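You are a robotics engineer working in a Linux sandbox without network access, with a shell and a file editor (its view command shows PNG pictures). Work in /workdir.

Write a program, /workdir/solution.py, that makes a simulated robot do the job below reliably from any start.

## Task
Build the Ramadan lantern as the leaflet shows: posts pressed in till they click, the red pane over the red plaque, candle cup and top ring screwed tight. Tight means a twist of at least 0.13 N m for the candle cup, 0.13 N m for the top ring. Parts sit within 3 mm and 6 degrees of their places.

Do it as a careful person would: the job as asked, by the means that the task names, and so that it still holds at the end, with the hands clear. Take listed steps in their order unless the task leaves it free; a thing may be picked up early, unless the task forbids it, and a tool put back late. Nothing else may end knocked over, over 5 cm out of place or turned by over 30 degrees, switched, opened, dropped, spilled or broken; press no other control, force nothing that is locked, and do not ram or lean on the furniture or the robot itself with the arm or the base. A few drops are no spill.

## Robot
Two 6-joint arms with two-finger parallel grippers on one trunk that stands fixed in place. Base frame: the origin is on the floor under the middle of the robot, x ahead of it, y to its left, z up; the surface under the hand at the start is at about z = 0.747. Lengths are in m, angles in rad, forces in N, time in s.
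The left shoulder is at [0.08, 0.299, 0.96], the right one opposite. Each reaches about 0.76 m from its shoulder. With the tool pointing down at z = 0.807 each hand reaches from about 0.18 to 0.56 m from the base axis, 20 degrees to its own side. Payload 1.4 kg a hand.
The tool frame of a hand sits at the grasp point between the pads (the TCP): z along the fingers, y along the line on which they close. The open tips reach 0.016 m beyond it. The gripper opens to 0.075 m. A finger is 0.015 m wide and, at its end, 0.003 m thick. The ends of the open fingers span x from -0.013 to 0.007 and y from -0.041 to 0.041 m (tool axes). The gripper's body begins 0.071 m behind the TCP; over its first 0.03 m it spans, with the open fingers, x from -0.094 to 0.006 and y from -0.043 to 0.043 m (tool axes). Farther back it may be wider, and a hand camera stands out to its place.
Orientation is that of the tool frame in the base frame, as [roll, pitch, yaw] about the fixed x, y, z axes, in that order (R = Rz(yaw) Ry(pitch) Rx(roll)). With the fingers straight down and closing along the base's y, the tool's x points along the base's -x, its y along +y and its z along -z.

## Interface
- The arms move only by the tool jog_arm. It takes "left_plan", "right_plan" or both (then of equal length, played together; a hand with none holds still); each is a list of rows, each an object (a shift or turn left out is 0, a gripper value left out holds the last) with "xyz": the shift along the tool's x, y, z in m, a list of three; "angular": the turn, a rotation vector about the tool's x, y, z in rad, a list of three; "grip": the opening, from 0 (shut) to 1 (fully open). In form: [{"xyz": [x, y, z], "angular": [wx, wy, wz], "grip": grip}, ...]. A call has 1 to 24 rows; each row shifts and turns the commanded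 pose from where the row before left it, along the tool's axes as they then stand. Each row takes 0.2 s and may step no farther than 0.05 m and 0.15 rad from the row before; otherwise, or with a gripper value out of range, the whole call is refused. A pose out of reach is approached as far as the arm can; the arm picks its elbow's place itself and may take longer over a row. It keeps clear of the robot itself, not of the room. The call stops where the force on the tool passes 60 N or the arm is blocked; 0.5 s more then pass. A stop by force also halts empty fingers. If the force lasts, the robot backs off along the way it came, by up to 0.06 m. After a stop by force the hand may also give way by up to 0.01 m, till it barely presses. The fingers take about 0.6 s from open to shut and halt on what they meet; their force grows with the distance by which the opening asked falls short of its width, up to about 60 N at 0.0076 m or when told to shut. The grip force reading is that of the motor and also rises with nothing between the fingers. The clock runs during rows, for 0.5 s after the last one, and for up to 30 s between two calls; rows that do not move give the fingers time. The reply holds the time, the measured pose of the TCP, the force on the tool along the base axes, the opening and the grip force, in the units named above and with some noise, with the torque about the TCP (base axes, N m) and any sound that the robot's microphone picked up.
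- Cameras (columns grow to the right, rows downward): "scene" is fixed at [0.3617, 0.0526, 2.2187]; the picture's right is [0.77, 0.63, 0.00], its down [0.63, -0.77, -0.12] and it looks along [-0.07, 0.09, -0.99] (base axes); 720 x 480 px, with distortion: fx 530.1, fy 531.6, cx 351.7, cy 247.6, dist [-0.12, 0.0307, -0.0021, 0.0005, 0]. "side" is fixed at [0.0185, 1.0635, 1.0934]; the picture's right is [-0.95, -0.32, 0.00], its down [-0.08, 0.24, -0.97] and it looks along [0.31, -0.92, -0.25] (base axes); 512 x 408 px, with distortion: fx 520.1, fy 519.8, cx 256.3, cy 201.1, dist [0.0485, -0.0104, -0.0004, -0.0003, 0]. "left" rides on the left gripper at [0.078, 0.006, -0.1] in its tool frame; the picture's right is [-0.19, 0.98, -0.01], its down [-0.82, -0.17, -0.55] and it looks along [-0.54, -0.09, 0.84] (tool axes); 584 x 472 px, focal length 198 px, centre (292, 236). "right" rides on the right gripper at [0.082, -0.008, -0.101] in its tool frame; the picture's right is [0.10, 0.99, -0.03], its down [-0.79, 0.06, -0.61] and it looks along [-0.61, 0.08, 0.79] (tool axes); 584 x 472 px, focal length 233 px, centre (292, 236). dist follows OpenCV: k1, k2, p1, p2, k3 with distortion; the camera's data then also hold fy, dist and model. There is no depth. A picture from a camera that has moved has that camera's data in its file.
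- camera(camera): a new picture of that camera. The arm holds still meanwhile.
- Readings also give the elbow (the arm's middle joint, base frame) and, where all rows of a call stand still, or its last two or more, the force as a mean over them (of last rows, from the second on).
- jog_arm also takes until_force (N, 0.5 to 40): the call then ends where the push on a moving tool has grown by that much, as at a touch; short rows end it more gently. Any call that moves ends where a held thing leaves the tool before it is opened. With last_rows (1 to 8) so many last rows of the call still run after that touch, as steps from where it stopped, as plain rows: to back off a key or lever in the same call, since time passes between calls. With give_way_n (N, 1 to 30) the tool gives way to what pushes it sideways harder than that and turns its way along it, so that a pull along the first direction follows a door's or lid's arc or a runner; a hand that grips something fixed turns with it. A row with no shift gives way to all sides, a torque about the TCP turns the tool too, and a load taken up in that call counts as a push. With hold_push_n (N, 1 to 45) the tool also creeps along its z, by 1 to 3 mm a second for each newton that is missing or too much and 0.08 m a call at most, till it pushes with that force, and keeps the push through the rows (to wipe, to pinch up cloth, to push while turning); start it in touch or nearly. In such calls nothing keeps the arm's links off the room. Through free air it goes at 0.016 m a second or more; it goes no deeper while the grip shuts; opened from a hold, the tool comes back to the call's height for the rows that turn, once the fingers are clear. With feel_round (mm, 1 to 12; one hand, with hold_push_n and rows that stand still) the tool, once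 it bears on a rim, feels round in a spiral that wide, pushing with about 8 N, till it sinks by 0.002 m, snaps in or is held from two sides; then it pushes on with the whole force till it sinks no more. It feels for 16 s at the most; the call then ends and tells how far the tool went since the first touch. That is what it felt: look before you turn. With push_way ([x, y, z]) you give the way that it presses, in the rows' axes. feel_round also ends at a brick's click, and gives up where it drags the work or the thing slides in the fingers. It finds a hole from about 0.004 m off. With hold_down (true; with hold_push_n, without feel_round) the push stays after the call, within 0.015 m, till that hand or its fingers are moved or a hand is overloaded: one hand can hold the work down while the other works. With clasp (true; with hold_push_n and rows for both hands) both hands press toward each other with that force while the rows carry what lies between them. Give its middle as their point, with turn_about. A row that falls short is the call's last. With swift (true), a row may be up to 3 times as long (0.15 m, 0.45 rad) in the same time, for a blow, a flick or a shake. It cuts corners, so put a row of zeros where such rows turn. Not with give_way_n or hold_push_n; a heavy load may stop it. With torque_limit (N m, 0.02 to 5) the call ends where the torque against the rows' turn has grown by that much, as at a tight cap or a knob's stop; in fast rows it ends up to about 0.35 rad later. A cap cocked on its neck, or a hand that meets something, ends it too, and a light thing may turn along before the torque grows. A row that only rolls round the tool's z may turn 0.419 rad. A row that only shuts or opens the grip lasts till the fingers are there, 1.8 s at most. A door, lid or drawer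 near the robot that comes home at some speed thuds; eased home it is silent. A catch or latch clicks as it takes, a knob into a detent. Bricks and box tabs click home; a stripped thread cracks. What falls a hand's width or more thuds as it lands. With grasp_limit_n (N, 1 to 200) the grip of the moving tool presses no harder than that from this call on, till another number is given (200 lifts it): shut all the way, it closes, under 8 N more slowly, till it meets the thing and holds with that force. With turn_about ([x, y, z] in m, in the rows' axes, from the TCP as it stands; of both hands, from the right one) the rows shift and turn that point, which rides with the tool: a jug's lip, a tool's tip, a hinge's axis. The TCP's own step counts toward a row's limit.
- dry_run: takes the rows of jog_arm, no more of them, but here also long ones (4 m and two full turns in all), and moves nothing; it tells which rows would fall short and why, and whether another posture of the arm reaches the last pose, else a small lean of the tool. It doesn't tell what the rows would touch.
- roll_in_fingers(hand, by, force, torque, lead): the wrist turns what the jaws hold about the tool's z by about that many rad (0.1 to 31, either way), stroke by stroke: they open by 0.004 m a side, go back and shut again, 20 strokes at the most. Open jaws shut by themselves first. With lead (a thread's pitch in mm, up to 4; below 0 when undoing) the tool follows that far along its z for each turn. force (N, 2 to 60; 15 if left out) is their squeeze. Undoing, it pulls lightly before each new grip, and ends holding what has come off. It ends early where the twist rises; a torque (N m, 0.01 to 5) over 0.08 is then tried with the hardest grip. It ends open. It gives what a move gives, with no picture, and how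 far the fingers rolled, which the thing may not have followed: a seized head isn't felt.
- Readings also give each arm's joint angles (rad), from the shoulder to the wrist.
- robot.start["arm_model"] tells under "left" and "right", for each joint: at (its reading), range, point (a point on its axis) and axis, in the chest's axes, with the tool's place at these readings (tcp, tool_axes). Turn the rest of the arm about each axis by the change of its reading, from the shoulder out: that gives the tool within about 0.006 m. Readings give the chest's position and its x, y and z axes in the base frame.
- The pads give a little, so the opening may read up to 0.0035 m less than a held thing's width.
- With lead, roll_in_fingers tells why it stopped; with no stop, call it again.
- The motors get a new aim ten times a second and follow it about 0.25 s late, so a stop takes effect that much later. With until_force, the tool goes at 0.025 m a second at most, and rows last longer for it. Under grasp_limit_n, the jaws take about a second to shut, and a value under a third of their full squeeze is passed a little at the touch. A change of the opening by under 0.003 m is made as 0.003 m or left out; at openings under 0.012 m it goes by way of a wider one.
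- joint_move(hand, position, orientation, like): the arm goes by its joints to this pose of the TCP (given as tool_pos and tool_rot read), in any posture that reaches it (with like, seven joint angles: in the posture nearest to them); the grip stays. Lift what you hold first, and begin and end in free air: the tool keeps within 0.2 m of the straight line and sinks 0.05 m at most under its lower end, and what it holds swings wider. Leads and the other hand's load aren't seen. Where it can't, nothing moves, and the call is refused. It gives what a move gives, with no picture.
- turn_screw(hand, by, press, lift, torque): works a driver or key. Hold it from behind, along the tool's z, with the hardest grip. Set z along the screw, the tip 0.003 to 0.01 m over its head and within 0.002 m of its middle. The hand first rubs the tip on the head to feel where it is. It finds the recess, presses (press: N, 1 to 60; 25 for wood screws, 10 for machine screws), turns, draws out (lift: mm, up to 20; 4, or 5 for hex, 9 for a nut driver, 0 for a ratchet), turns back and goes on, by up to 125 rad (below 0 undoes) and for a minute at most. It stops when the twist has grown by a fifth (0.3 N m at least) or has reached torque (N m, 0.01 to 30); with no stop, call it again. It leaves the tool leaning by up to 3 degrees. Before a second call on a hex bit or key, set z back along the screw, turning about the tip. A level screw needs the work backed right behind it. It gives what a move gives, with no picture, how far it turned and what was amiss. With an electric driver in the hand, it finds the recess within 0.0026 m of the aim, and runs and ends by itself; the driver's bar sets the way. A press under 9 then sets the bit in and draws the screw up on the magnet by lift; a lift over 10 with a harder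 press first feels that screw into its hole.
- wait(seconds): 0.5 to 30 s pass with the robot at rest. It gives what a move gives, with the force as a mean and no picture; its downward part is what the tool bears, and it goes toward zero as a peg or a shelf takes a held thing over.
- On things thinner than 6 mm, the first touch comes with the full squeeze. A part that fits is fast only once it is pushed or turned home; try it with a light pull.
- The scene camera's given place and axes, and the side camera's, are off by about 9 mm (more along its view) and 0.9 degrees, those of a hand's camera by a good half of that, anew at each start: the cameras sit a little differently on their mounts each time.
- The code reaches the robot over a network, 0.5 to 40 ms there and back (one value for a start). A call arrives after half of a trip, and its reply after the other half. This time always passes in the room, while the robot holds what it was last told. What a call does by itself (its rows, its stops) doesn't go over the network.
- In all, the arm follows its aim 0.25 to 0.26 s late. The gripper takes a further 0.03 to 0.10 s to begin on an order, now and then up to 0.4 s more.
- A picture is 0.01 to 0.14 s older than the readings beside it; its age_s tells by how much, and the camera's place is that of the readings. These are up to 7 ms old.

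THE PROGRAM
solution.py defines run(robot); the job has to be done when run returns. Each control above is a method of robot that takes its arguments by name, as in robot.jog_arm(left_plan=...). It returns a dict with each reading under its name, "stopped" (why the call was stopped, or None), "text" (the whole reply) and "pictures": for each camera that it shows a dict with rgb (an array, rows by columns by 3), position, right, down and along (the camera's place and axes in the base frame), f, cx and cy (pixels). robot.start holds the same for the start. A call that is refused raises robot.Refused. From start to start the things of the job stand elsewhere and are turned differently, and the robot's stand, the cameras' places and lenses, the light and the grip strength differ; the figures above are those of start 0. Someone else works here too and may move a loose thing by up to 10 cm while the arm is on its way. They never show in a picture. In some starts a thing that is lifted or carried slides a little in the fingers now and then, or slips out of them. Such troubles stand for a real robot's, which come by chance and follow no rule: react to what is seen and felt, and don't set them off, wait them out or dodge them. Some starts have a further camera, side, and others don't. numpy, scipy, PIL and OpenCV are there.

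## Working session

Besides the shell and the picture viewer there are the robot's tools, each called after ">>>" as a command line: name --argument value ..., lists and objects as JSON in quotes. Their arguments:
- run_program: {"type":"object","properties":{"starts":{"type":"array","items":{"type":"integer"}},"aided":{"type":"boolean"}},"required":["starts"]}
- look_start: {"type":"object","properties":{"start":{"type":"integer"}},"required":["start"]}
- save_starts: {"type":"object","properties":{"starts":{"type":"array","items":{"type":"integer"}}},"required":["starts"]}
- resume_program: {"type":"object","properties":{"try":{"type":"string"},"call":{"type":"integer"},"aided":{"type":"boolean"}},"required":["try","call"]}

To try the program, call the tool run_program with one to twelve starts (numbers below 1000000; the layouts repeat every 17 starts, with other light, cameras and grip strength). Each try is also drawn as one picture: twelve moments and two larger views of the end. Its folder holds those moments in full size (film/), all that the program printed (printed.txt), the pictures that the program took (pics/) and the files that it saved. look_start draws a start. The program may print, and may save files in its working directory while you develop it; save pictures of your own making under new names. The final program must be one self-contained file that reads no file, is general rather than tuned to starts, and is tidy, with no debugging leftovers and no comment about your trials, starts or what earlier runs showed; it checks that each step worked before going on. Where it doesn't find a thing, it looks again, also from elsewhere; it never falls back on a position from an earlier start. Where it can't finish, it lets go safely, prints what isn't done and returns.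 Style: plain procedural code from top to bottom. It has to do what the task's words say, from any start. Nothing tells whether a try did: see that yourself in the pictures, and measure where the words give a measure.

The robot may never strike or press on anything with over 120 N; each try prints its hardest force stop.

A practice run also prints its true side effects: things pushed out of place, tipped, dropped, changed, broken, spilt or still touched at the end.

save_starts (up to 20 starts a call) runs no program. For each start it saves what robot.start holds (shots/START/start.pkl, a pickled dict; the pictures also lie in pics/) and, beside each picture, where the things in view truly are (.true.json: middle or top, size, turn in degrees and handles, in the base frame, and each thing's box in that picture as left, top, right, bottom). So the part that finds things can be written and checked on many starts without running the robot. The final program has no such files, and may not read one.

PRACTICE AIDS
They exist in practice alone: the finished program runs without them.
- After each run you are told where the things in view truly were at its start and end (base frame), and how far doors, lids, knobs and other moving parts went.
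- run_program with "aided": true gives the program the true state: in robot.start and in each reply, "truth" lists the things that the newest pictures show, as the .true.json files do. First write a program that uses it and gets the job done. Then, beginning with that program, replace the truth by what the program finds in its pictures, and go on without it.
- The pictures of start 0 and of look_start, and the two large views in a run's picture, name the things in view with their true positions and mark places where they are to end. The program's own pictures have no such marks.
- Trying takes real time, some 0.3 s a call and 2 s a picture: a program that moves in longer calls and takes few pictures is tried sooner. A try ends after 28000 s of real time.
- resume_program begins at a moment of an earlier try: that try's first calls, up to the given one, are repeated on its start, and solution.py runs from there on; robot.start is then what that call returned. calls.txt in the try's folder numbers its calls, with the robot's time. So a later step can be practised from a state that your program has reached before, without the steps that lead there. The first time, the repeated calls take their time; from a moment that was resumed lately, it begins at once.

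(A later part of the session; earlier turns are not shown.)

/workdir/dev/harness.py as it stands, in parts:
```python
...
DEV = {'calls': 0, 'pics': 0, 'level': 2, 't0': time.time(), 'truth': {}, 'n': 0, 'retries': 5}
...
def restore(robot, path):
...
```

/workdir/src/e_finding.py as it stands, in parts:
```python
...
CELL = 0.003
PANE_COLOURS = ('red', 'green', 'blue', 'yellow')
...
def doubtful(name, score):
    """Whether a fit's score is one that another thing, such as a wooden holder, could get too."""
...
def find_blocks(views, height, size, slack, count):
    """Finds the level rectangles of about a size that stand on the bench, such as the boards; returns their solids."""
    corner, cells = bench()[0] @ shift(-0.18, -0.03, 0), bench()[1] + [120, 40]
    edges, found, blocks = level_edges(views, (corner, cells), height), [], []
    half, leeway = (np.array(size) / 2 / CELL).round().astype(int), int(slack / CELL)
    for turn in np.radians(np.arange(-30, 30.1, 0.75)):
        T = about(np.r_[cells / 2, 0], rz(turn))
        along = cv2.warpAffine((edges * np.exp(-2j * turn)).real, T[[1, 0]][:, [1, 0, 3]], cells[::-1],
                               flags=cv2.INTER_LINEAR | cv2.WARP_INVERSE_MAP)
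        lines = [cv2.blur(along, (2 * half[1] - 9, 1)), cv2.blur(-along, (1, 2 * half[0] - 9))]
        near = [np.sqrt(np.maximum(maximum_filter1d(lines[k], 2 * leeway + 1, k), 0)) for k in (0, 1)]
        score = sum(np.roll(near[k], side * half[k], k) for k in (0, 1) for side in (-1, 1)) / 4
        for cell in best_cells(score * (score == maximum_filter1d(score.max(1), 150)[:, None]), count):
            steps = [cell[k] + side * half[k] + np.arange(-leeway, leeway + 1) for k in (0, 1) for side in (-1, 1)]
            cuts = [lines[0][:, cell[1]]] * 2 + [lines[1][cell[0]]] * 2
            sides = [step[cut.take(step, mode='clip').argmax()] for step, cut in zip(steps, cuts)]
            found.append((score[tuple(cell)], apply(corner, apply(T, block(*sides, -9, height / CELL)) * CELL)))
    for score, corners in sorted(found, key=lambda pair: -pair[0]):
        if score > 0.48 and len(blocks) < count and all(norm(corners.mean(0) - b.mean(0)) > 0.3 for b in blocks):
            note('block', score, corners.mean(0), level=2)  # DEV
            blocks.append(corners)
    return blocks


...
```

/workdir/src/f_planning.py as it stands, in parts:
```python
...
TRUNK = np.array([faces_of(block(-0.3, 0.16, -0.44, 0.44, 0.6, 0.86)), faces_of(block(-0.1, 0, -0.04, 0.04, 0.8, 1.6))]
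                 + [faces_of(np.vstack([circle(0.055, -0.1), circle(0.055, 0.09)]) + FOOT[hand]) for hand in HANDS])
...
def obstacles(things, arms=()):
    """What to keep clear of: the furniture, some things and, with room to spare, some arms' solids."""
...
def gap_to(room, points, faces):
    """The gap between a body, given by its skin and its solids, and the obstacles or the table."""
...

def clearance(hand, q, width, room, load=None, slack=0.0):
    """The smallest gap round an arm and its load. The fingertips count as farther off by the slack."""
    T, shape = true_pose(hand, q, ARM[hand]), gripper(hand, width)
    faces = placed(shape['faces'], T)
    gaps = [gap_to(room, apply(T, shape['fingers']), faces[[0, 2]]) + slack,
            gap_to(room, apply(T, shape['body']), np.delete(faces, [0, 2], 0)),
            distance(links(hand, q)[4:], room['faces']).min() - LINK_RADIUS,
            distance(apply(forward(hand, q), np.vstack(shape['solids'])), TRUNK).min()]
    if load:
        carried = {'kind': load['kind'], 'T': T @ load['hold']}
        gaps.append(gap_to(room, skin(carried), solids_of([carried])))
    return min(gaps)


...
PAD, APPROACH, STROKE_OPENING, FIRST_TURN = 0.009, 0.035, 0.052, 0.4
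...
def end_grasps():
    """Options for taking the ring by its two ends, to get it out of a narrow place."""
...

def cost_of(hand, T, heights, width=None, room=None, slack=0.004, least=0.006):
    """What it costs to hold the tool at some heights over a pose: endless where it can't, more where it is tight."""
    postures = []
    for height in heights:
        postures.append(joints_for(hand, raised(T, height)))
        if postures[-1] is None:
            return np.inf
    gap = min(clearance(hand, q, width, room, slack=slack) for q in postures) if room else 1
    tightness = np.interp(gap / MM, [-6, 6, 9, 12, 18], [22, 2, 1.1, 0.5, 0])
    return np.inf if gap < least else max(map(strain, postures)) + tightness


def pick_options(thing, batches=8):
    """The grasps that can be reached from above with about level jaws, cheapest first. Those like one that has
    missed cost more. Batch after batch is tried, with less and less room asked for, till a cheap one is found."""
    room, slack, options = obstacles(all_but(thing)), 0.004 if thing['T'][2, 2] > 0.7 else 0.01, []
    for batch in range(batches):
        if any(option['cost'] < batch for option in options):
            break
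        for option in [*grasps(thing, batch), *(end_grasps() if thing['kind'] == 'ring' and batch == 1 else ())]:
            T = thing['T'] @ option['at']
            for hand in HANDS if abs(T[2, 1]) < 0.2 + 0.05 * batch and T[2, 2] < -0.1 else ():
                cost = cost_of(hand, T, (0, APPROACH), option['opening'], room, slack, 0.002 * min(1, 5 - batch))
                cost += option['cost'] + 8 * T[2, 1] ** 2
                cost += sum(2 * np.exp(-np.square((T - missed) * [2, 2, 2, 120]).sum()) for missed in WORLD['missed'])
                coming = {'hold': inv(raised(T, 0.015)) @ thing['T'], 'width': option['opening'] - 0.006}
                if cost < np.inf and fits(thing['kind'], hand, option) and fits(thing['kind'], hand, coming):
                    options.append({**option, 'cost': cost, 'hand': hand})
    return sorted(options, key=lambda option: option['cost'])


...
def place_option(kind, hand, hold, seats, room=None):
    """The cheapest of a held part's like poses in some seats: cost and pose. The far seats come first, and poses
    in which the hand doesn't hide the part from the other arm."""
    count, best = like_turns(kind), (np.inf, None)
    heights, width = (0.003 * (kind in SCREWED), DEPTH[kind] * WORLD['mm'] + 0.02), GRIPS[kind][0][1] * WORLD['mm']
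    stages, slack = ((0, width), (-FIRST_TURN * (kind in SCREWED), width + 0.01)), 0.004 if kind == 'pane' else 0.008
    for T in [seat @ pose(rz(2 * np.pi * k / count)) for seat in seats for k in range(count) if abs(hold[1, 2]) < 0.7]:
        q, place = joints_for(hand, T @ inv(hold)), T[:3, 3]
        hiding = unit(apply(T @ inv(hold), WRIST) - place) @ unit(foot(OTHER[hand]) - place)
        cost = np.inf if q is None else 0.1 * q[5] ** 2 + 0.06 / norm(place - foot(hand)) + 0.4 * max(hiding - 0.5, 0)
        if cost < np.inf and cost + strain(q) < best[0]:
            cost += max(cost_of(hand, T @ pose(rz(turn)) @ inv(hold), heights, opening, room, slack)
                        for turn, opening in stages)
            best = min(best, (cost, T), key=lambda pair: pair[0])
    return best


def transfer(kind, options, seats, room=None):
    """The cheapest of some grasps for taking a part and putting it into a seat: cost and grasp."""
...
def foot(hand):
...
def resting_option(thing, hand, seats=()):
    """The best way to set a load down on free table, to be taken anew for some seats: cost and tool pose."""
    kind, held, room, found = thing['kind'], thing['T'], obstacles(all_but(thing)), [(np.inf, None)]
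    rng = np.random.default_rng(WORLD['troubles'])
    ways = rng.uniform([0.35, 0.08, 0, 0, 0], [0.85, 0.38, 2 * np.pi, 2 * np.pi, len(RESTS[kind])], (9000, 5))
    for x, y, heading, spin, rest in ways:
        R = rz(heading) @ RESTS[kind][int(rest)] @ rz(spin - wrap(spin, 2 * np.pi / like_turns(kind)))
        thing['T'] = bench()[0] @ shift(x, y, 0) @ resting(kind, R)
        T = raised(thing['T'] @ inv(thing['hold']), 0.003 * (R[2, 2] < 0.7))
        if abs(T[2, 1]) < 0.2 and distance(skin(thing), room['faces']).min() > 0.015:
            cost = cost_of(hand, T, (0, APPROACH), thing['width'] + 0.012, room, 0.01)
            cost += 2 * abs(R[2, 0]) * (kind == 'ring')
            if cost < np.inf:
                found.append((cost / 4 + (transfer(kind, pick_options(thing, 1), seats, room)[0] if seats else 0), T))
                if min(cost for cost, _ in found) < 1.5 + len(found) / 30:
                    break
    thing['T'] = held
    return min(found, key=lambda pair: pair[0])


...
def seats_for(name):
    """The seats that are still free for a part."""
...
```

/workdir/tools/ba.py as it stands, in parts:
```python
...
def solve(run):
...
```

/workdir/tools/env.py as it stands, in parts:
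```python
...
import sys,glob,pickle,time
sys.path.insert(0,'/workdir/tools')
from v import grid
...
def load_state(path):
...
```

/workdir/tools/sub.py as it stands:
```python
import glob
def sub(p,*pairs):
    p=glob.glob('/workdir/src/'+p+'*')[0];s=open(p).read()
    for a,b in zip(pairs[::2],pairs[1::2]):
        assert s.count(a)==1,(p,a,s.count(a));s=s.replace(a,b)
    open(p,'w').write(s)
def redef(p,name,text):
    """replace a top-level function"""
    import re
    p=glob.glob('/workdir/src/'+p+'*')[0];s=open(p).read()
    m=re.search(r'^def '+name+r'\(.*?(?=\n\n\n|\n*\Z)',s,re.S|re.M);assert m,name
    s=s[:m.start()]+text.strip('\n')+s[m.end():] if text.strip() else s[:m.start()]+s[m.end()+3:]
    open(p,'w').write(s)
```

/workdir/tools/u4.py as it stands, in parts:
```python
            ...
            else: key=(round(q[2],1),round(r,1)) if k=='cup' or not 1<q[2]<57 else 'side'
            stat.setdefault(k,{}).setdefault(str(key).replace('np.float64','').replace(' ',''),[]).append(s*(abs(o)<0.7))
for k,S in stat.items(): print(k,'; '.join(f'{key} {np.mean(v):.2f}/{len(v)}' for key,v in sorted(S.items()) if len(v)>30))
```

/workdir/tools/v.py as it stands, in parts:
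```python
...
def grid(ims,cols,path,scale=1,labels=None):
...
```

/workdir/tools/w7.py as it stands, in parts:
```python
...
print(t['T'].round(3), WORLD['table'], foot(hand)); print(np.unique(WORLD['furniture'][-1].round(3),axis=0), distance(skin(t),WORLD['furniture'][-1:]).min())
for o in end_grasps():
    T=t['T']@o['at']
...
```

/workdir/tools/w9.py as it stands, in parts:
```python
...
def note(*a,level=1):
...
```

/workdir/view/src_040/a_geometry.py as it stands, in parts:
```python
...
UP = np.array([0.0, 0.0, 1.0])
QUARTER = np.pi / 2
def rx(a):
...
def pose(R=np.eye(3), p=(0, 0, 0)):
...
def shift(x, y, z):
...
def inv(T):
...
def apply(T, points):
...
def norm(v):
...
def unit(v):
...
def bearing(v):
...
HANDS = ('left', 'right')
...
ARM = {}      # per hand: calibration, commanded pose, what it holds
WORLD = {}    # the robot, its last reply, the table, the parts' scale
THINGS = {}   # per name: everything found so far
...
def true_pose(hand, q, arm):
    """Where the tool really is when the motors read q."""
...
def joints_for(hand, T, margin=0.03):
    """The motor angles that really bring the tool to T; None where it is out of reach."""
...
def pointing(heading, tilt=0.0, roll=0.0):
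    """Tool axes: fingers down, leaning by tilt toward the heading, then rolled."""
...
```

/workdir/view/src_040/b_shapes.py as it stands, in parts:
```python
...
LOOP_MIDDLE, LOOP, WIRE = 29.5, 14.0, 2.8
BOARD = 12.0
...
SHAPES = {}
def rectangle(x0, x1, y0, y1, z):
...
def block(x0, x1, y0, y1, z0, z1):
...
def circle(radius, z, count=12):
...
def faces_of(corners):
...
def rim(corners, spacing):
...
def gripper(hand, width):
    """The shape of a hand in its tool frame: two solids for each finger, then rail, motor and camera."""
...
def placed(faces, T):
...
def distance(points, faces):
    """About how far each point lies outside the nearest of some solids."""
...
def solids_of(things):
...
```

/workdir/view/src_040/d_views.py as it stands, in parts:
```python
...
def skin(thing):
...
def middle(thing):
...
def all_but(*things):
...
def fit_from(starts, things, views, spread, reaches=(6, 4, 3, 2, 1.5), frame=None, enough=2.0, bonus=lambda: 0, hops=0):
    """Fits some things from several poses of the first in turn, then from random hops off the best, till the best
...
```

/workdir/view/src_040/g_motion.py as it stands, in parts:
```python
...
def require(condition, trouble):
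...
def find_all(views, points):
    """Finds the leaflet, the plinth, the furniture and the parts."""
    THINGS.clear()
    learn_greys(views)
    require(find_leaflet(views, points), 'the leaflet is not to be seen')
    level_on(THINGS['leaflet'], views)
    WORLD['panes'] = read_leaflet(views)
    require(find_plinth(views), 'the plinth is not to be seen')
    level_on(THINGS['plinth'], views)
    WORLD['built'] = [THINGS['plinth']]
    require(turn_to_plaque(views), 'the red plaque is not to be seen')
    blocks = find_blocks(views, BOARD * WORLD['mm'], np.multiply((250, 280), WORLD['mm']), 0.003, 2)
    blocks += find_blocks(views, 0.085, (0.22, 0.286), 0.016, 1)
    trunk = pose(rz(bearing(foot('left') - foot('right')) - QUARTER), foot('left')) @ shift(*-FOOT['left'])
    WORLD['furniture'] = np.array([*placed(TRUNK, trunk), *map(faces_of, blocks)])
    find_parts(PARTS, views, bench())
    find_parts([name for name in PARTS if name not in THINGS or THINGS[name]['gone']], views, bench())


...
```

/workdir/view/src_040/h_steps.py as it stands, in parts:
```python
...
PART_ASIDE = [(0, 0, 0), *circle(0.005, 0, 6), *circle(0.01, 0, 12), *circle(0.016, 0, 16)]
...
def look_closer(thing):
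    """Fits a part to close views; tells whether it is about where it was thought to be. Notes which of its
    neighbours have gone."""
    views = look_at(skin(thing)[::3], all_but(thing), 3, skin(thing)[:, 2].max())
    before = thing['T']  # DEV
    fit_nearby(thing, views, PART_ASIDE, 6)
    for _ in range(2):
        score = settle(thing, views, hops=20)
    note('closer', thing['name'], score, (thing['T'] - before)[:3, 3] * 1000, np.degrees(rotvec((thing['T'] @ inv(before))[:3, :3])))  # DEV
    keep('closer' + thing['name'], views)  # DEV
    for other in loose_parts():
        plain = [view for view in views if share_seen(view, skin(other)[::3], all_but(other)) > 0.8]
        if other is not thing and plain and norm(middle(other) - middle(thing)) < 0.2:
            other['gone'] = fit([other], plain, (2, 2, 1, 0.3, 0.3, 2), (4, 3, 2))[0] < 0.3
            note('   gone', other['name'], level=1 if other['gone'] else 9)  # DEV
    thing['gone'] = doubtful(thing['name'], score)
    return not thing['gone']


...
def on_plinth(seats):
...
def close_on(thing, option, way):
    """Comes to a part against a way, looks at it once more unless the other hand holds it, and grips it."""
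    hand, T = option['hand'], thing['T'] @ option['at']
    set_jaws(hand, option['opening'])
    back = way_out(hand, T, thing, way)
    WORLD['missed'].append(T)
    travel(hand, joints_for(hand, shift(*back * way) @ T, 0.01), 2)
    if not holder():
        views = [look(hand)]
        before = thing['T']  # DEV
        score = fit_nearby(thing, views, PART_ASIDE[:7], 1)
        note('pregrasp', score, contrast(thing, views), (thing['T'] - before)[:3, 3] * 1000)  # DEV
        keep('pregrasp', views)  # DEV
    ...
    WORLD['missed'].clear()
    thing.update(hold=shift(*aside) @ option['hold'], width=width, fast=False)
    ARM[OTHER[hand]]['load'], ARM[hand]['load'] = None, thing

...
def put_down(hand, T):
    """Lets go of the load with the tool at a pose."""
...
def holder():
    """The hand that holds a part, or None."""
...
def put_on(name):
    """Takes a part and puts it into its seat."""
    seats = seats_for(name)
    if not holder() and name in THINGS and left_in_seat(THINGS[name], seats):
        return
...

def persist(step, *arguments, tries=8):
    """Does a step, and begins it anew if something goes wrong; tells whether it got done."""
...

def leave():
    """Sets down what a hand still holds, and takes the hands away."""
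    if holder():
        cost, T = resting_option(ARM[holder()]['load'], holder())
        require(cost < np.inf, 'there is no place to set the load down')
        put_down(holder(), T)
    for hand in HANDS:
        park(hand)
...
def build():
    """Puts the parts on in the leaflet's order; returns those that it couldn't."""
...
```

View /workdir/view/a.png

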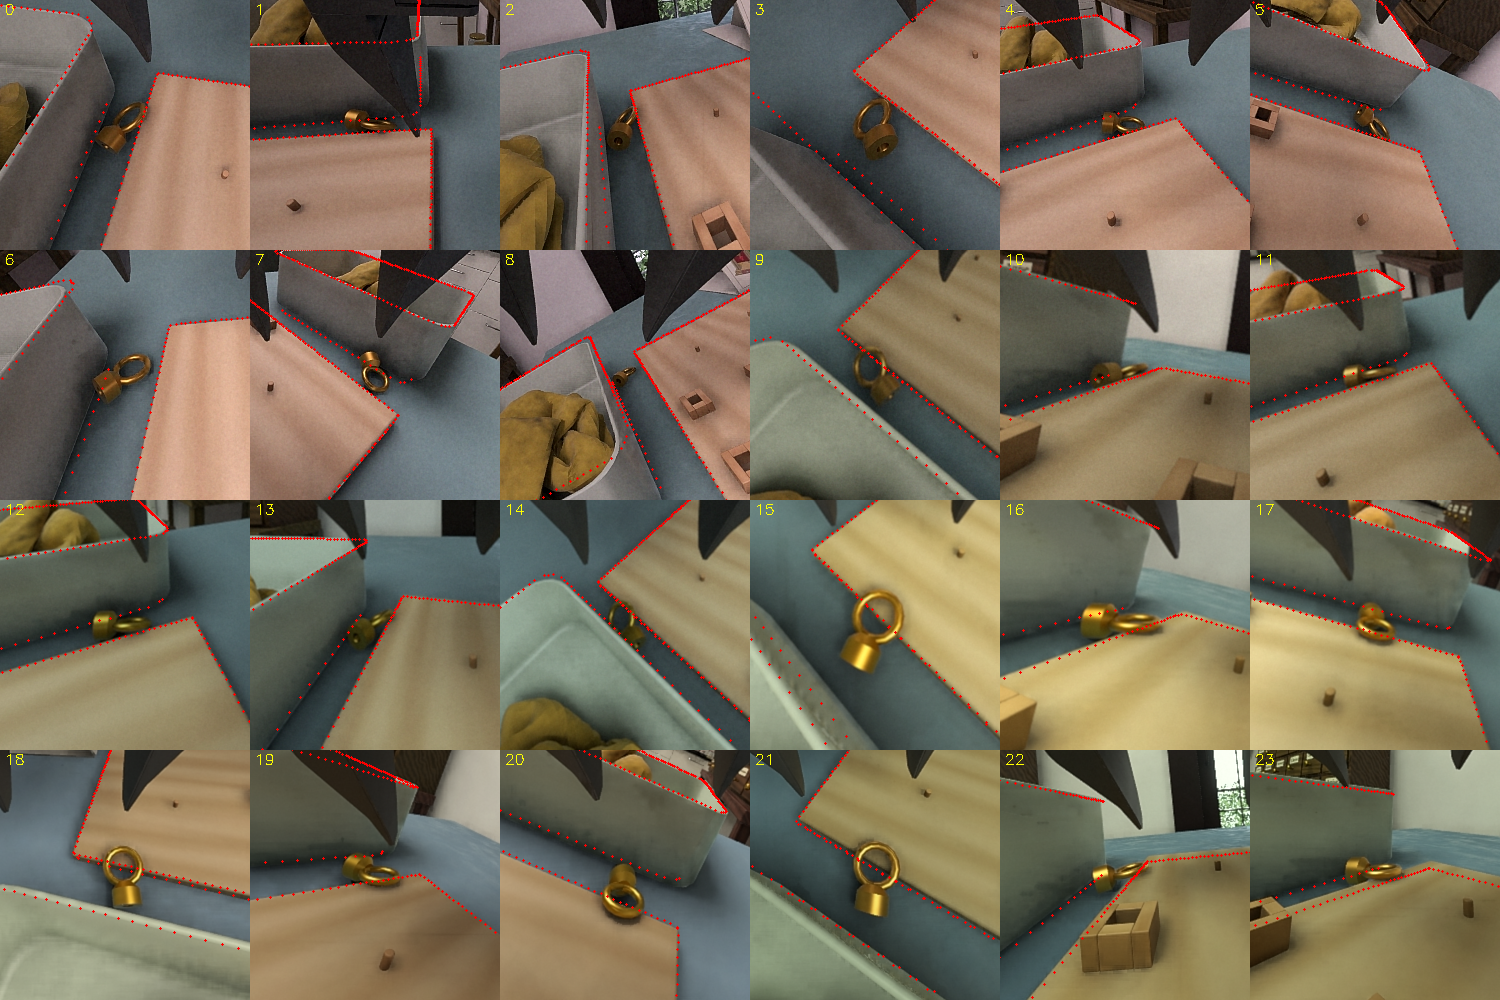

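```bash
cd /workdir && cp -r src view/src_041a && python3 - <<'EOF'
import sys; sys.path.insert(0,'/workdir/tools')
from sub import *
sub('f_','''def clearance(hand, q, width, room, load=None, slack=0.0):
    """The smallest gap round an arm and its load. The fingertips count as farther off by the slack."""
    T, shape = true_pose(hand, q, ARM[hand]), gripper(hand, width)
    faces = placed(shape['faces'], T)
    gaps = [gap_to(room, apply(T, shape['fingers']), faces[[0, 2]]) + slack,
''','''def clearance(hand, q, width, room, load=None, slack=(0.0, 0.0)):
    """The smallest gap round an arm and its load. By the slack, the fingertips count as farther off and as higher."""
    T, shape = true_pose(hand, q, ARM[hand]), gripper(hand, width)
    faces = placed(shape['faces'], T)
    gaps = [gap_to(room, apply(T, shape['fingers']) + slack[1] * UP, faces[[0, 2]]) + slack[0],
''',
'room=None, slack=0.004, least=0.006):','room=None, slack=(0.004, 0.0), least=0.006):',
"room, slack, options = obstacles(all_but(thing)), 0.004 if thing['T'][2, 2] > 0.7 else 0.01, []",
"room, slack, options = obstacles(all_but(thing)), (0.004, 0.006 * (thing['T'][2, 2] < 0.7)), []",
"heights, opening, room, slack)\n","heights, opening, room, (slack, 0))\n",
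"thing['width'] + 0.012, room, 0.01)","thing['width'] + 0.012, room, (0.004, 0.006))")
EOF
cat > tools/w12.py <<'EOF'
exec(open('/workdir/tools/env.py').read())
for f in sys.argv[1:]:
    load_state(os.path.abspath(f)); t=THINGS['ring']
    WORLD['missed']=[]; seats=on_plinth(seats_for('ring')); t0=time.time(); O=pick_options(t); room=obstacles(all_but(t))
    cost,o=transfer('ring',O,seats,room)
    ends=[x['cost'] for x in O if x['width']>0.04]; nuts=[x['cost'] for x in O if 0.01<x['width']<0.04]; loops=[x['cost'] for x in O if x['width']<0.01]
    if o:
        T=t['T']@o['at']; q=joints_for(o['hand'],T)
        g=clearance(o['hand'],q,o['opening'],room,slack=(0,0.006)); 
        pad=apply(o['at'],PAD*UP)*1000
    print(f[5:-4],round(cost,2),o and (o['hand'],round(o['width'],3),round(o['opening'],3),round(o['cost'],2),T[:3,2],'gap',round(g*1000,1),'pad',pad),'ends',np.round(ends[:1],2),'nut',np.round(nuts[:1],2),'loop',np.round(loops[:1],2),round(time.time()-t0),flush=True)
EOF
python3 tools/w12.py view/ring_*.pkl | sed 's/np.float64//g'
```

```text
ring_035_start42_0838 6.65 ('left', (0.006), (0.038), (6.46), array([-0.43,  0.12, -0.9 ]), 'gap', (2.1), 'pad', array([-12.81,   1.22,  32.74])) ends [] nut [7.65] loop [6.28] 3
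ring_036_start51_0881 2.14 ('left', (0.021), (0.035), (1.08), array([-0.08,  0.21, -0.97]), 'gap', (11.4), 'pad', array([-0.06,  4.62,  7.43])) ends [] nut [1.08] loop [] 1
ring_036_start59_0873 6.31 ('left', (0.006), (0.035), (5.89), array([-0.25,  0.18, -0.95]), 'gap', (4.1), 'pad', array([-12.87,   1.27,  32.39])) ends [6.96] nut [6.61] loop [5.58] 3
ring_037_start65_0836 2.3 ('left', (0.021), (0.037), (1.12), array([-0.  ,  0.02, -1.  ]), 'gap', (10.4), 'pad', array([-0.  ,  1.98,  5.91])) ends [] nut [1.12] loop [] 1
ring_037_start68_0803 2.42 ('left', (0.021), (0.035), (1.33), array([-0.13,  0.24, -0.96]), 'gap', (9.7), 'pad', array([-0.06,  4.62,  7.43])) ends [] nut [1.33] loop [] 1
ring_040_start110_0933 9.88 ('left', (0.023), (0.031), (8.91), array([-0.5 ,  0.19, -0.84]), 'gap', (-0.7), 'pad', array([-3.82,  2.63,  8.08])) ends [] nut [8.91] loop [8.19] 3
ring_040_start110_0957 7.25 ('left', (0.023), (0.031), (5.93), array([-0.38,  0.21, -0.9 ]), 'gap', (3.2), 'pad', array([-2.58,  4.27,  6.58])) ends [] nut [5.93] loop [] 2
ring_040_start110_0977 18.73 ('left', (0.023), (0.036), (15.73), array([-0.57,  0.44, -0.7 ]), 'gap', (-1.6), 'pad', array([-2.93,  3.76,  7.71])) ends [] nut [15.73] loop [] 3
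```

```bash
cd /workdir && cat > tools/w13.py <<'EOF'
exec(open('/workdir/tools/env.py').read())
ims=[]
for f in sys.argv[1:]:
    load_state(os.path.abspath(f)); t=THINGS['ring']; c=middle(t)
    g=np.indices((400,400)).reshape(2,-1).T
    P=np.c_[c[0]+(200-g[:,0])*0.0025, c[1]+(200-g[:,1])*0.0025, np.full(len(g),WORLD['table']+0.006)]
    im=np.full((400*400,3),255,np.uint8)
    im[distance(P+0.07*UP,WORLD['furniture'])<0]=(200,200,255)
    im[distance(P,WORLD['furniture'])<0]=(150,150,150)
    im[distance(P,solids_of(all_but(t)))<0]=(0,150,0)
    im=im.reshape(400,400,3)
    px=lambda p:(int(200-(p[1]-c[1])/0.0025),int(200-(p[0]-c[0])/0.0025))
    for p in skin(t): cv2.circle(im,px(p),0,(255,0,0),-1)
    for h in HANDS:
        for r in (2,60,200): cv2.circle(im,px(foot(h)),r,(0,0,255),1)
    ims.append(im); print(f,c,foot('left'),norm((c-foot('left'))[:2]))
grid(ims,3,'view/a.png')
EOF
python3 tools/w13.py view/ring_040_start110_0933.pkl view/ring_035_start42_0838.pkl view/ring_036_start51_0881.pkl
```

```text
view/ring_040_start110_0933.pkl [0.13 0.78 0.77] [0.06 0.3  0.96] 0.48543956544824746
view/ring_035_start42_0838.pkl [0.13 0.78 0.77] [0.06 0.3  0.95] 0.4838482802318824
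view/ring_036_start51_0881.pkl [0.38 0.6  0.75] [0.06 0.3  0.95] 0.4388442503562978
```

View /workdir/view/a.png

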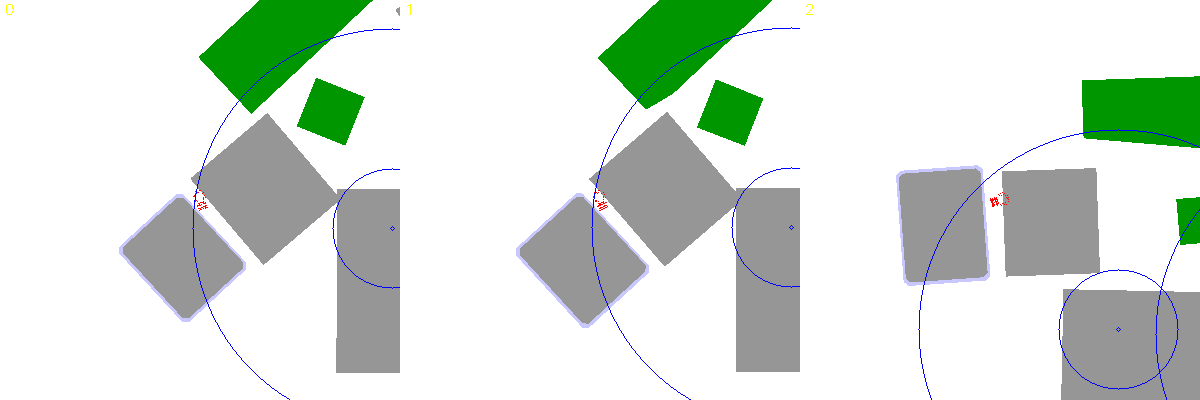

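```bash
cd /workdir && python3 - <<'EOF'
import sys; sys.path.insert(0,'/workdir/tools')
from sub import *
redef('f_','end_grasps','''def end_grasps(ring):
    """Options for taking the lying ring by its two ends, also askew, to get it out of a narrow place."""
    length = (LOOP_MIDDLE + LOOP + WIRE + 1) * WORLD['mm']
    ways = np.random.default_rng(0).uniform([-0.65, -0.6, -0.25, -1], [0.65, 0.6, 0.25, 1], (600, 4))
    for skew, tilt, lean, side in ways if ring['T'][2, 2] < 0.5 else ():
        R = pointing(bearing(ring['T'][:, 2]) + np.sign(side) * QUARTER + skew, tilt) @ rx(lean)
        at = inv(ring['T']) @ pose(R, middle(ring)) @ shift(0, 0, -PAD)
        yield {'cost': 2 + skew ** 2, 'at': at, 'hold': inv(at), 'width': length, 'opening': length + 0.014}
''')
sub('f_','end_grasps() if','end_grasps(thing) if')
EOF
python3 tools/w12.py view/ring_*.pkl | sed 's/np.float64//g'; grep -n "def pointing" -A5 src/a_geometry.py; grep -n "Q_LOW\b.*=" src/a_geometry.py
```

```text
ring_035_start42_0838 6.65 ('left', (0.006), (0.038), (6.46), array([-0.43,  0.12, -0.9 ]), 'gap', (2.1), 'pad', array([-12.81,   1.22,  32.74])) ends [4.16] nut [7.94] loop [6.28] 3
ring_036_start51_0881 2.14 ('left', (0.021), (0.035), (1.08), array([-0.08,  0.21, -0.97]), 'gap', (11.4), 'pad', array([-0.06,  4.62,  7.43])) ends [9.87] nut [1.08] loop [] 2
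ring_036_start59_0873 6.31 ('left', (0.006), (0.035), (5.89), array([-0.25,  0.18, -0.95]), 'gap', (4.1), 'pad', array([-12.87,   1.27,  32.39])) ends [3.93] nut [6.94] loop [5.58] 2
ring_037_start65_0836 2.3 ('left', (0.021), (0.037), (1.12), array([-0.  ,  0.02, -1.  ]), 'gap', (10.4), 'pad', array([-0.  ,  1.98,  5.91])) ends [] nut [1.12] loop [] 2
ring_037_start68_0803 2.42 ('left', (0.021), (0.035), (1.33), array([-0.13,  0.24, -0.96]), 'gap', (9.7), 'pad', array([-0.06,  4.62,  7.43])) ends [10.73] nut [1.33] loop [] 2
ring_040_start110_0933 8.51 ('left', (0.049), (0.063), (5.51), array([-0.33,  0.16, -0.93]), 'gap', (1.6), 'pad', array([ 0.  ,  0.  , 23.39])) ends [5.51] nut [8.91] loop [8.19] 4
ring_040_start110_0957 7.25 ('left', (0.023), (0.031), (5.93), array([-0.38,  0.21, -0.9 ]), 'gap', (3.2), 'pad', array([-2.58,  4.27,  6.58])) ends [5.05] nut [5.93] loop [] 3
ring_040_start110_0977 18.73 ('left', (0.023), (0.036), (15.73), array([-0.57,  0.44, -0.7 ]), 'gap', (-1.6), 'pad', array([-2.93,  3.76,  7.71])) ends [] nut [15.73] loop [] 4
186:def pointing(heading, tilt=0.0, roll=0.0):
187-    """Tool axes: fingers down, leaning by tilt toward the heading, then rolled."""
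188-    return rz(heading) @ ry(QUARTER - tilt) @ rx(roll) @ TOOL_AXES
116:Q_LOW = np.array([-2.58, -1.536, 0.035, -1.536, -1.536, -2.059])
```

```bash
cd /workdir && for d in 030_start25 035_start42 036_start59; do echo == $d; awk '/closer ring/{f=1} f' runs/$d/log.txt | grep -E "option|gripped|Trouble|putdown|seated|closer" | cut -c1-210 | head -14; done
```

```text
== 030_start25
#883 closer ring 0.912 [ 0.08  2.46 -0.76] [ 0.07 -4.62  8.03]
#883 option 6.184 left 79.986
#897 gripped 0.023 F [ 0.16 -0.86 10.2 ] M [0.1, -0.05, -0.03] w 0.016
Trouble: the ring isn't in the jaws.
#906 closer ring 0.979 [-1.73 -0.39  0.57] [21.68 23.44 -3.6 ]
#906 option 9.5 left 101.496
#914 gripped 0.023 F [1.28 1.76 1.28] M [0.0, -0.06, -0.04] w 0.02
Trouble: the ring can't be put in with this grip.
Trouble: the ring can't be put in with this grip.
Trouble: the ring can't be put in with this grip.
== 035_start42
#838 closer ring 0.929 [-8.62  8.79 -7.44] [  4.45 -15.12 -21.69]
#838 option 5.132 left 67.908 [-3.7   2.55  7.82]
#853 gripped 0.023 F [ 2.52 -2.97 12.96] M [0.0, -0.08, -0.02] w 0.02
#877 seated ring 1.001 [ 0.46 -0.3   5.07] [  0.06  -0.36 -24.6 ]
== 036_start59
#873 closer ring 0.887 [0.26 1.04 1.2 ] [0.03 1.26 5.06]
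#873 option 5.794 left 82.28 [-12.48   1.23  31.41]
#882 gripped 0.006 F [-0.17 -2.66  5.27] M [0.04, 0.03, -0.04] w 0.007
#911 seated ring 0.972 [ 0.22 -0.65  5.29] [ -0.77  -1.26 150.31]
```

```bash
cd /workdir && python3 - <<'EOF'
import sys; sys.path.insert(0,'/workdir/tools')
from sub import *
redef('f_','end_grasps','''def end_grasps(ring):
    """Options for taking the lying ring by its two ends, also askew, to get it out of a narrow place."""
    length = (LOOP_MIDDLE + LOOP + WIRE + 1) * WORLD['mm']
    ways = np.random.default_rng(0).uniform(-1, 1, (1500, 5)) * [0.65, 0.6, 0.25, 0.003, 1]
    for skew, tilt, lean, aside, side in ways if ring['T'][2, 2] < 0.5 else ():
        R = pointing(bearing(ring['T'][:, 2]) + np.sign(side) * QUARTER + skew, tilt) @ rx(lean)
        at = inv(ring['T']) @ pose(R, middle(ring)) @ shift(aside, 0, -PAD)
        yield {'cost': 0.5 + skew ** 2 + 200 * abs(aside), 'at': at, 'hold': inv(at), 'width': length,
               'opening': length + 0.014}
''')
sub('e_','''            found.append((score[tuple(cell)], apply(corner, apply(T, block(*sides, -9, height / CELL)) * CELL)))
    for score, corners in sorted(found, key=lambda pair: -pair[0]):
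        if score > 0.48 and len(blocks) < count and all(norm(corners.mean(0) - b.mean(0)) > 0.3 for b in blocks):
            note('block', score, corners.mean(0), level=2)  # DEV
            blocks.append(corners)
    return blocks
''','''            found.append((score[tuple(cell)], apply(corner, apply(T, rectangle(*sides, height / CELL)) * CELL)))
    for score, top in sorted(found, key=lambda pair: -pair[0]):
        if score > 0.48 and len(blocks) < count and all(norm(top.mean(0) - b.mean(0)) > 0.3 for b in blocks):
            note('block', score, top.mean(0), level=2)  # DEV
            top = np.array([top[k] + 0.14 * height * unit(top[k - n] - top[k]) for k in range(4) for n in (1, 3)])
            blocks.append(np.vstack([top, top + height * (0.8 * (top.mean(0) - top) - UP)]))
    return blocks


def refit_blocks(point, views):
    """Fits the boards' tops and the tub anew where they come close to a point."""
    for n, corners in enumerate(WORLD['blocks']):
        corners, tub = corners - point, bool(np.ptp(corners[:, 2]) > 0.05)
        marks = np.vstack([rim(corners[:8], 0.006)] + [rim(corners[8:], 0.012)] * tub)
        if norm(marks[:, :2]).min() < 0.05:
            SHAPES['block'] = {'faces': faces_of(corners)[None] + [0, 0, 0, 0.002], 'skin': np.zeros((1, 3)),
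                               'edges': marks[norm(marks[:, :2]) < 0.11]}
            WORLD['furniture'][len(TRUNK) + n] = faces_of(corners - UP)
            starts, found = [shift(*point + aside) for aside in PART_ASIDE[:7 + 12 * tub]], {'kind': 'block', 'T': pose()}
            score = fit_from(starts, [found], views, (4, 4, 1 + 3 * tub, 0.3, 0.3, 1.5), (5, 4, 3, 2))
            note('block', n, score, (found['T'] - starts[0])[:3, 3] * 1000)  # DEV
            WORLD['furniture'][len(TRUNK) + n] = faces_of(apply(found['T'] if score > 0.4 else starts[0], corners))
''',
'''"""Finds the level rectangles of about a size that stand on the bench, such as the boards; returns their solids."""''',
'''"""Finds the level rectangles of about a size that stand on the bench, such as the boards; returns their solids,
    blunt at the corners and narrower at the foot."""''')
sub('g_','''    blocks = find_blocks(views, BOARD * WORLD['mm'], np.multiply((250, 280), WORLD['mm']), 0.003, 2)
    blocks += find_blocks(''','''    WORLD['blocks'] = find_blocks(views, BOARD * WORLD['mm'], np.multiply((250, 280), WORLD['mm']), 0.003, 2)
    WORLD['blocks'] += find_blocks(''','*map(faces_of, blocks)]',"*map(faces_of, WORLD['blocks'])]")
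sub('h_','''    thing['gone'] = doubtful(thing['name'], score)
''','''    if thing['T'][2, 2] < 0.7:
        refit_blocks(middle(thing), views)
    thing['gone'] = doubtful(thing['name'], score)
''')
EOF
cat dev/z*.py | grep -n "def restore" -A22; ls dev; cat tools/mk.py | head -40
```

```text
aid.py
base.py
cal.py
edge.py
harness.py
x1.py
x2.py
x3.py
x4.py
x5.py
x6.py
x7.py
y1.py
z1.py
z10.py
z11.py
z2.py
z3.py
z4.py
z5.py
z6.py
z7.py
z8.py
z9.py
"""mk.py final | mk.py dev [experiment.py]"""
import sys,glob
src=''.join(open(f).read() for f in sorted(glob.glob('/workdir/src/*.py')))
if sys.argv[1]=='final':
    src=''.join(l for l in src.splitlines(True) if not l.rstrip().endswith('# DEV'))
else:
    src="import os\nos.environ['OPENBLAS_NUM_THREADS']='1'\n"+src+open('/workdir/dev/harness.py').read()
    if len(sys.argv)>2: src+=open(sys.argv[2]).read()
    src+='''
_run = run
def run(robot):
    import sys
    out = sys.stdout; sys.stdout = open('log.txt', 'w')
    try: _run(Proxy(robot))
    except Exception: print(traceback.format_exc())
    checkpoint('end'); sys.stdout.close(); sys.stdout = out
    L = [l for l in open('log.txt') if not l.startswith('#') and not l.startswith('  ') and l.strip()]
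    print('built', [t['name'] for t in WORLD['built']]); print(''.join(L)[-500:])
'''
open('/workdir/solution.py','w').write(src)
compile(src,'solution.py','exec')
```

```bash
cd /workdir && python3 - <<'EOF'
import sys; sys.path.insert(0,'/workdir/tools')
from sub import *
sub('h_','''    """Sets down what a hand still holds, and takes the hands away."""
    if holder():
        cost, T = resting_option(ARM[holder()]['load'], holder())
        require(cost < np.inf, 'there is no place to set the load down')
        put_down(holder(), T)
''','''    """Sets down what a hand still holds, and takes the hands away."""
    if holder():
        cost, T = resting_option(ARM[holder()]['load'], holder(), seats)
        require(cost < np.inf, 'there is no place to set the load down')
        put_down(holder(), T)
''','def leave():','def leave(seats=()):',
'''    """Takes a part and puts it into its seat."""
    seats = seats_for(name)
''','''    """Takes a part and puts it into its seat. After three troubles with one grip it is taken anew."""
    seats = seats_for(name)
    if holder() and name not in PANE_COLOURS and (WORLD['troubles'] - THINGS[name]['taken']) % 4 == 3:
        leave(on_plinth(seats))
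''',"width=width, fast=False)","width=width, fast=False, taken=WORLD['troubles'])",'tries=8):','tries=14):')
EOF
cat dev/harness.py; python3 tools/mk.py final; python3 tools/lint.py | grep -v "unused local"
```

```text
import os, pickle, time, traceback
np.set_printoptions(precision=2, suppress=True, linewidth=220)
cv2.setNumThreads(1)
DEV = {'calls': 0, 'pics': 0, 'level': 2, 't0': time.time(), 'truth': {}, 'n': 0, 'retries': 5}
def short(n): return n.replace('lantern ', '').replace(' glass pane', '').replace('corner ', '').replace('candle cup', 'cup').replace('top ', '')
def note(*a, level=1):
    if level <= DEV['level']: print(f"#{DEV['calls']}", *[round(float(x), 3) if isinstance(x, (float, np.floating)) else x for x in a], flush=True)
class Proxy:
    def __init__(self, robot): self.robot = robot; self.start = robot.start; self.Refused = robot.Refused
    def __getattr__(self, name):
        def call(**kw):
            r = getattr(self.robot, name)(**kw); DEV['calls'] += 1; DEV['pics'] += name == 'camera'
            if name == 'camera' and r.get('truth'): DEV['truth'] = r['truth']
            extra = {k: v for k, v in r.items() if not k.startswith(('left_', 'right_', 'chest')) and 'allow a turn' not in k and k not in ('text', 'pictures', 'truth', 'time', 'arm_model') and v is not None}
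            if extra and name != 'camera': note('   >>', str(extra)[:400])
            return r
        return call
def tell(*names):
    note('   TRUE', [(short(t['name']), t['centre'], t.get('yaw'), t.get('tilt')) for t in DEV['truth'] if short(t['name']) in names])
def state():
    return (DEV['calls'], ARM, {k: v for k, v in WORLD.items() if k != 'robot'} | {'reply': {k: v for k, v in WORLD['reply'].items() if k != 'pictures'}}, THINGS)
def checkpoint(tag, extra=None):
    DEV['n'] = DEV['n'] + 1 if tag.startswith('trouble') else DEV['n'] if tag.startswith('over') else 0
    if DEV['n'] > DEV['retries']: raise KeyError('too many troubles')
    pickle.dump(state() + (extra,), open(f"state_{tag.replace(' ', '')}.pkl", 'wb'))
    note(f"== {tag}: sim {WORLD['reply']['time']:.0f}s real {time.time() - DEV['t0']:.0f}s cpu {time.process_time():.0f}s pics {DEV['pics']}")
def keep(tag, views):
    small = [{**v, 'rgb': None} for v in views]
    pickle.dump(state() + (small,), open(f"keep_{DEV['calls']:04d}_{tag.replace(' ', '')}.pkl", 'wb'))
_look = look
def look(hand):
    v = _look(hand); v['pic'] = DEV['pics'] - 1; return v
def restore(robot, path):
    DEV['calls'], arm, world, things, extra = pickle.load(open('/workdir/runs/' + path, 'rb'))
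    ARM.update(arm); WORLD.update(world, robot=robot); THINGS.update(things); make_shapes(WORLD['mm'] / MM)
    [a.setdefault('amend', np.eye(4)) for a in ARM.values()]; WORLD.setdefault('missed', []); WORLD.setdefault('troubles', 0)
    return extra
def brief(hand, *tag):
    r = WORLD['reply']
    note(*tag, 'F', np.array(r.get(hand + '_mean force', r[hand + '_force'])), 'M', r[hand + '_wrist_torque'], 'w', r[hand + '_width'])
unused {'run'}
2233 lines; over 120: 1 max 122
```

```bash
cd /workdir && python3 - <<'EOF'
import sys; sys.path.insert(0,'/workdir/tools')
from sub import *
sub('e_','''            starts, found = [shift(*point + aside) for aside in PART_ASIDE[:7 + 12 * tub]], {'kind': 'block', 'T': pose()}
''','''            starts = [shift(*point + aside) for aside in PART_ASIDE[:7 + 12 * tub]]
            found = {'kind': 'block', 'T': starts[0]}
''')
EOF
grep -h "== roof" runs/040_start110/log.txt runs/036_start59/log.txt runs/035_start42/log.txt; grep -h "== trouble" runs/040_start102/log.txt runs/040_start106/log.txt runs/040_start109/log.txt
```

```text
#922 == roof: sim 1457s real 2751s cpu 305s pics 217
#862 == roof: sim 1315s real 2406s cpu 274s pics 223
#827 == roof: sim 1229s real 2118s cpu 261s pics 199
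#347 == trouble347: sim 575s real 1376s cpu 173s pics 85
#420 == trouble420: sim 791s real 1807s cpu 255s pics 104
#420 == trouble420: sim 791s real 1818s cpu 258s pics 104
#420 == trouble420: sim 791s real 1823s cpu 260s pics 104
#420 == trouble420: sim 791s real 1828s cpu 262s pics 104
#104 == trouble104: sim 194s real 457s cpu 74s pics 46
#419 == trouble419: sim 657s real 1325s cpu 156s pics 105
#487 == trouble487: sim 751s real 1483s cpu 171s pics 126
#534 == trouble534: sim 881s real 1743s cpu 229s pics 142
#567 == trouble567: sim 957s real 1921s cpu 255s pics 148
#624 == trouble624: sim 1096s real 2201s cpu 306s pics 157
#627 == trouble627: sim 1110s real 2219s cpu 306s pics 157
#787 == trouble787: sim 1402s real 2703s cpu 379s pics 199
#868 == trouble868: sim 1588s real 2957s cpu 421s pics 221
#890 == trouble890: sim 1640s real 3054s cpu 438s pics 224
#890 == trouble890: sim 1640s real 3056s cpu 439s pics 224
#890 == trouble890: sim 1640s real 3059s cpu 442s pics 224
#427 == trouble427: sim 702s real 1614s cpu 218s pics 109
#500 == trouble500: sim 871s real 1960s cpu 286s pics 132
#527 == trouble527: sim 906s real 2041s cpu 291s pics 139
#553 == trouble553: sim 939s real 2114s cpu 296s pics 146
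#585 == trouble585: sim 974s real 2186s cpu 301s pics 153
```

```bash
cd /workdir && cat > dev/z12.py <<'EOF'


def run(robot):
    from itertools import combinations
    path = {1457: '040_start110/state_roof.pkl', 1315: '036_start59/state_roof.pkl', 1229: '035_start42/state_roof.pkl'}
    restore(robot, path[min(path, key=lambda t: abs(t - robot.start['time']))]); WORLD['done'] = list(WORLD['done'])
    def top_of(F):
        F=np.unique(F,axis=0); S=F[np.abs(F[:,2])<0.5]; U=F[F[:,2]>0.5][0]
        C=np.array([np.linalg.solve(np.array([a[:3],b[:3],U[:3]]),[-a[3],-b[3],-U[3]]) for a,b in combinations(S,2) if abs(a[:3]@b[:3])<0.5])
        return C[np.argsort([bearing(c-C.mean(0)) for c in C])]
    def solid_of(C):
        h=C[:,2].mean()-WORLD['table']
        ends=np.array([p for a,b in zip(C,np.roll(C,-1,0)) for p in (a+0.14*h*unit(b-a), b-0.14*h*unit(b-a))])
        return np.vstack([ends, ends+0.8*h*(C.mean(0)-ends)-h*UP])
    WORLD['blocks'] = [solid_of(top_of(F)) for F in WORLD['furniture'][4:]]
    print(build()); persist(leave)
EOF
python3 tools/mk.py dev dev/z12.py
```

```text
(no output)
```

>>> resume_program --try "040_start110" --call 922

```text
start 110: the program ran to its end; ended at 1876 s after 329 calls; force stops 0; side effects: none; picture: runs/041_start110/film.png
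truly, at the start (base frame, m): lantern plinth middle [0.355, 0.358, 0.774], turned -66.0 degrees; lantern candle middle [0.622, 0.246, 0.803], turned 60.0 degrees; red glass pane middle [0.583, 0.042, 0.826], turned -54.0 degrees; green glass pane middle [0.638, 0.086, 0.826], turned 120.0 degrees; blue glass pane middle [0.548, 0.029, 0.826], turned 124.0 degrees; yellow glass pane middle [0.51, 0.018, 0.826], turned -40.0 degrees; lantern roof middle [0.466, 0.154, 0.816], turned 10.0 degrees; candle cup middle [0.206, 0.512, 0.787], turned -168.0 degrees; corner post middle [0.002, 0.623, 0.834], turned 131.0 degrees; corner post middle [0.078, 0.57, 0.833], turned 136.0 degrees; corner post middle [0.073, 0.656, 0.833], turned 121.0 degrees; corner post middle [0.104, 0.616, 0.834], turned -49.0 degrees; top ring middle [0.126, 0.783, 0.769], turned 112.0 degrees; lantern leaflet middle [0.557, 0.571, 0.891], turned -47.0 degrees; post board middle [0.156, 0.62, 0.771], turned -49.0 degrees; pane board middle [0.562, 0.113, 0.775], turned -56.0 degrees
truly, at the end (base frame, m): lantern plinth middle [0.351, 0.46, 0.774], turned -111.0 degrees; lantern candle middle [0.352, 0.46, 0.828], turned 76.0 degrees; red glass pane middle [0.311, 0.475, 0.836], turned 69.0 degrees; green glass pane middle [0.336, 0.42, 0.836], turned 159.0 degrees; blue glass pane middle [0.392, 0.445, 0.836], turned -111.0 degrees; yellow glass pane middle [0.367, 0.5, 0.836], turned -21.0 degrees; lantern roof middle [0.351, 0.46, 0.93], turned 68.0 degrees; candle cup middle [0.351, 0.46, 0.797], turned 136.0 degrees; corner post middle [0.376, 0.404, 0.831], turned -21.0 degrees; corner post middle [0.327, 0.516, 0.831], turned 158.0 degrees; corner post middle [0.295, 0.435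, 0.831], turned 159.0 degrees; corner post middle [0.408, 0.484, 0.831], turned -111.0 degrees; top ring middle [0.351, 0.46, 0.989], turned 161.0 degrees; post board middle [0.156, 0.62, 0.771], turned -49.0 degrees; lantern leaflet middle [0.557, 0.571, 0.891], turned -47.0 degrees
built ['plinth', 'cup', 'candle', 'post 1', 'post 2', 'post 3', 'post 4', 'blue', 'yellow', 'green', 'red', 'roof', 'ring']
[]
```

```bash
cd /workdir; grep -E "option|gripped|Trouble|putdown|seated|closer|block|pregrasp|home" runs/041_start110/log.txt | cut -c1-200 | head -30
```

```text
#933 closer ring 1.038 [-0.07  0.74  1.91] [-1.58  1.7   1.98]
#933 block 0 0.866 [ 1.15  4.7  -2.06]
#933 block 2 0.715 [ 0.88  5.09 -2.98]
#933 option 6.088 left 77.189 [ 0.5   0.86 22.09]
#936 pregrasp 0.896 0.3 [ 0.95 -0.75 -0.94]
#943 gripped 0.049 F [-0.17 -2.07  4.92] M [-0.08, 0.04, -0.02] w 0.046
#945 putdown [0.36 0.22 0.79] [-0.19 -0.11 -0.98]
#961 closer ring 1.134 [ -9.1  -22.53  -2.54] [61.53 -4.57 14.2 ]
#961 option 2.149 left 82.264 [-0.41  4.67  6.64]
#964 pregrasp 1.033 0.3 [-0.41 -0.98 -0.06]
#973 gripped 0.023 F [-0.41  0.26  1.09] M [-0.03, 0.0, -0.01] w 0.021
#1001 seated ring 1.082 [0.26 0.12 4.99] [ -0.77   0.11 155.25]
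```

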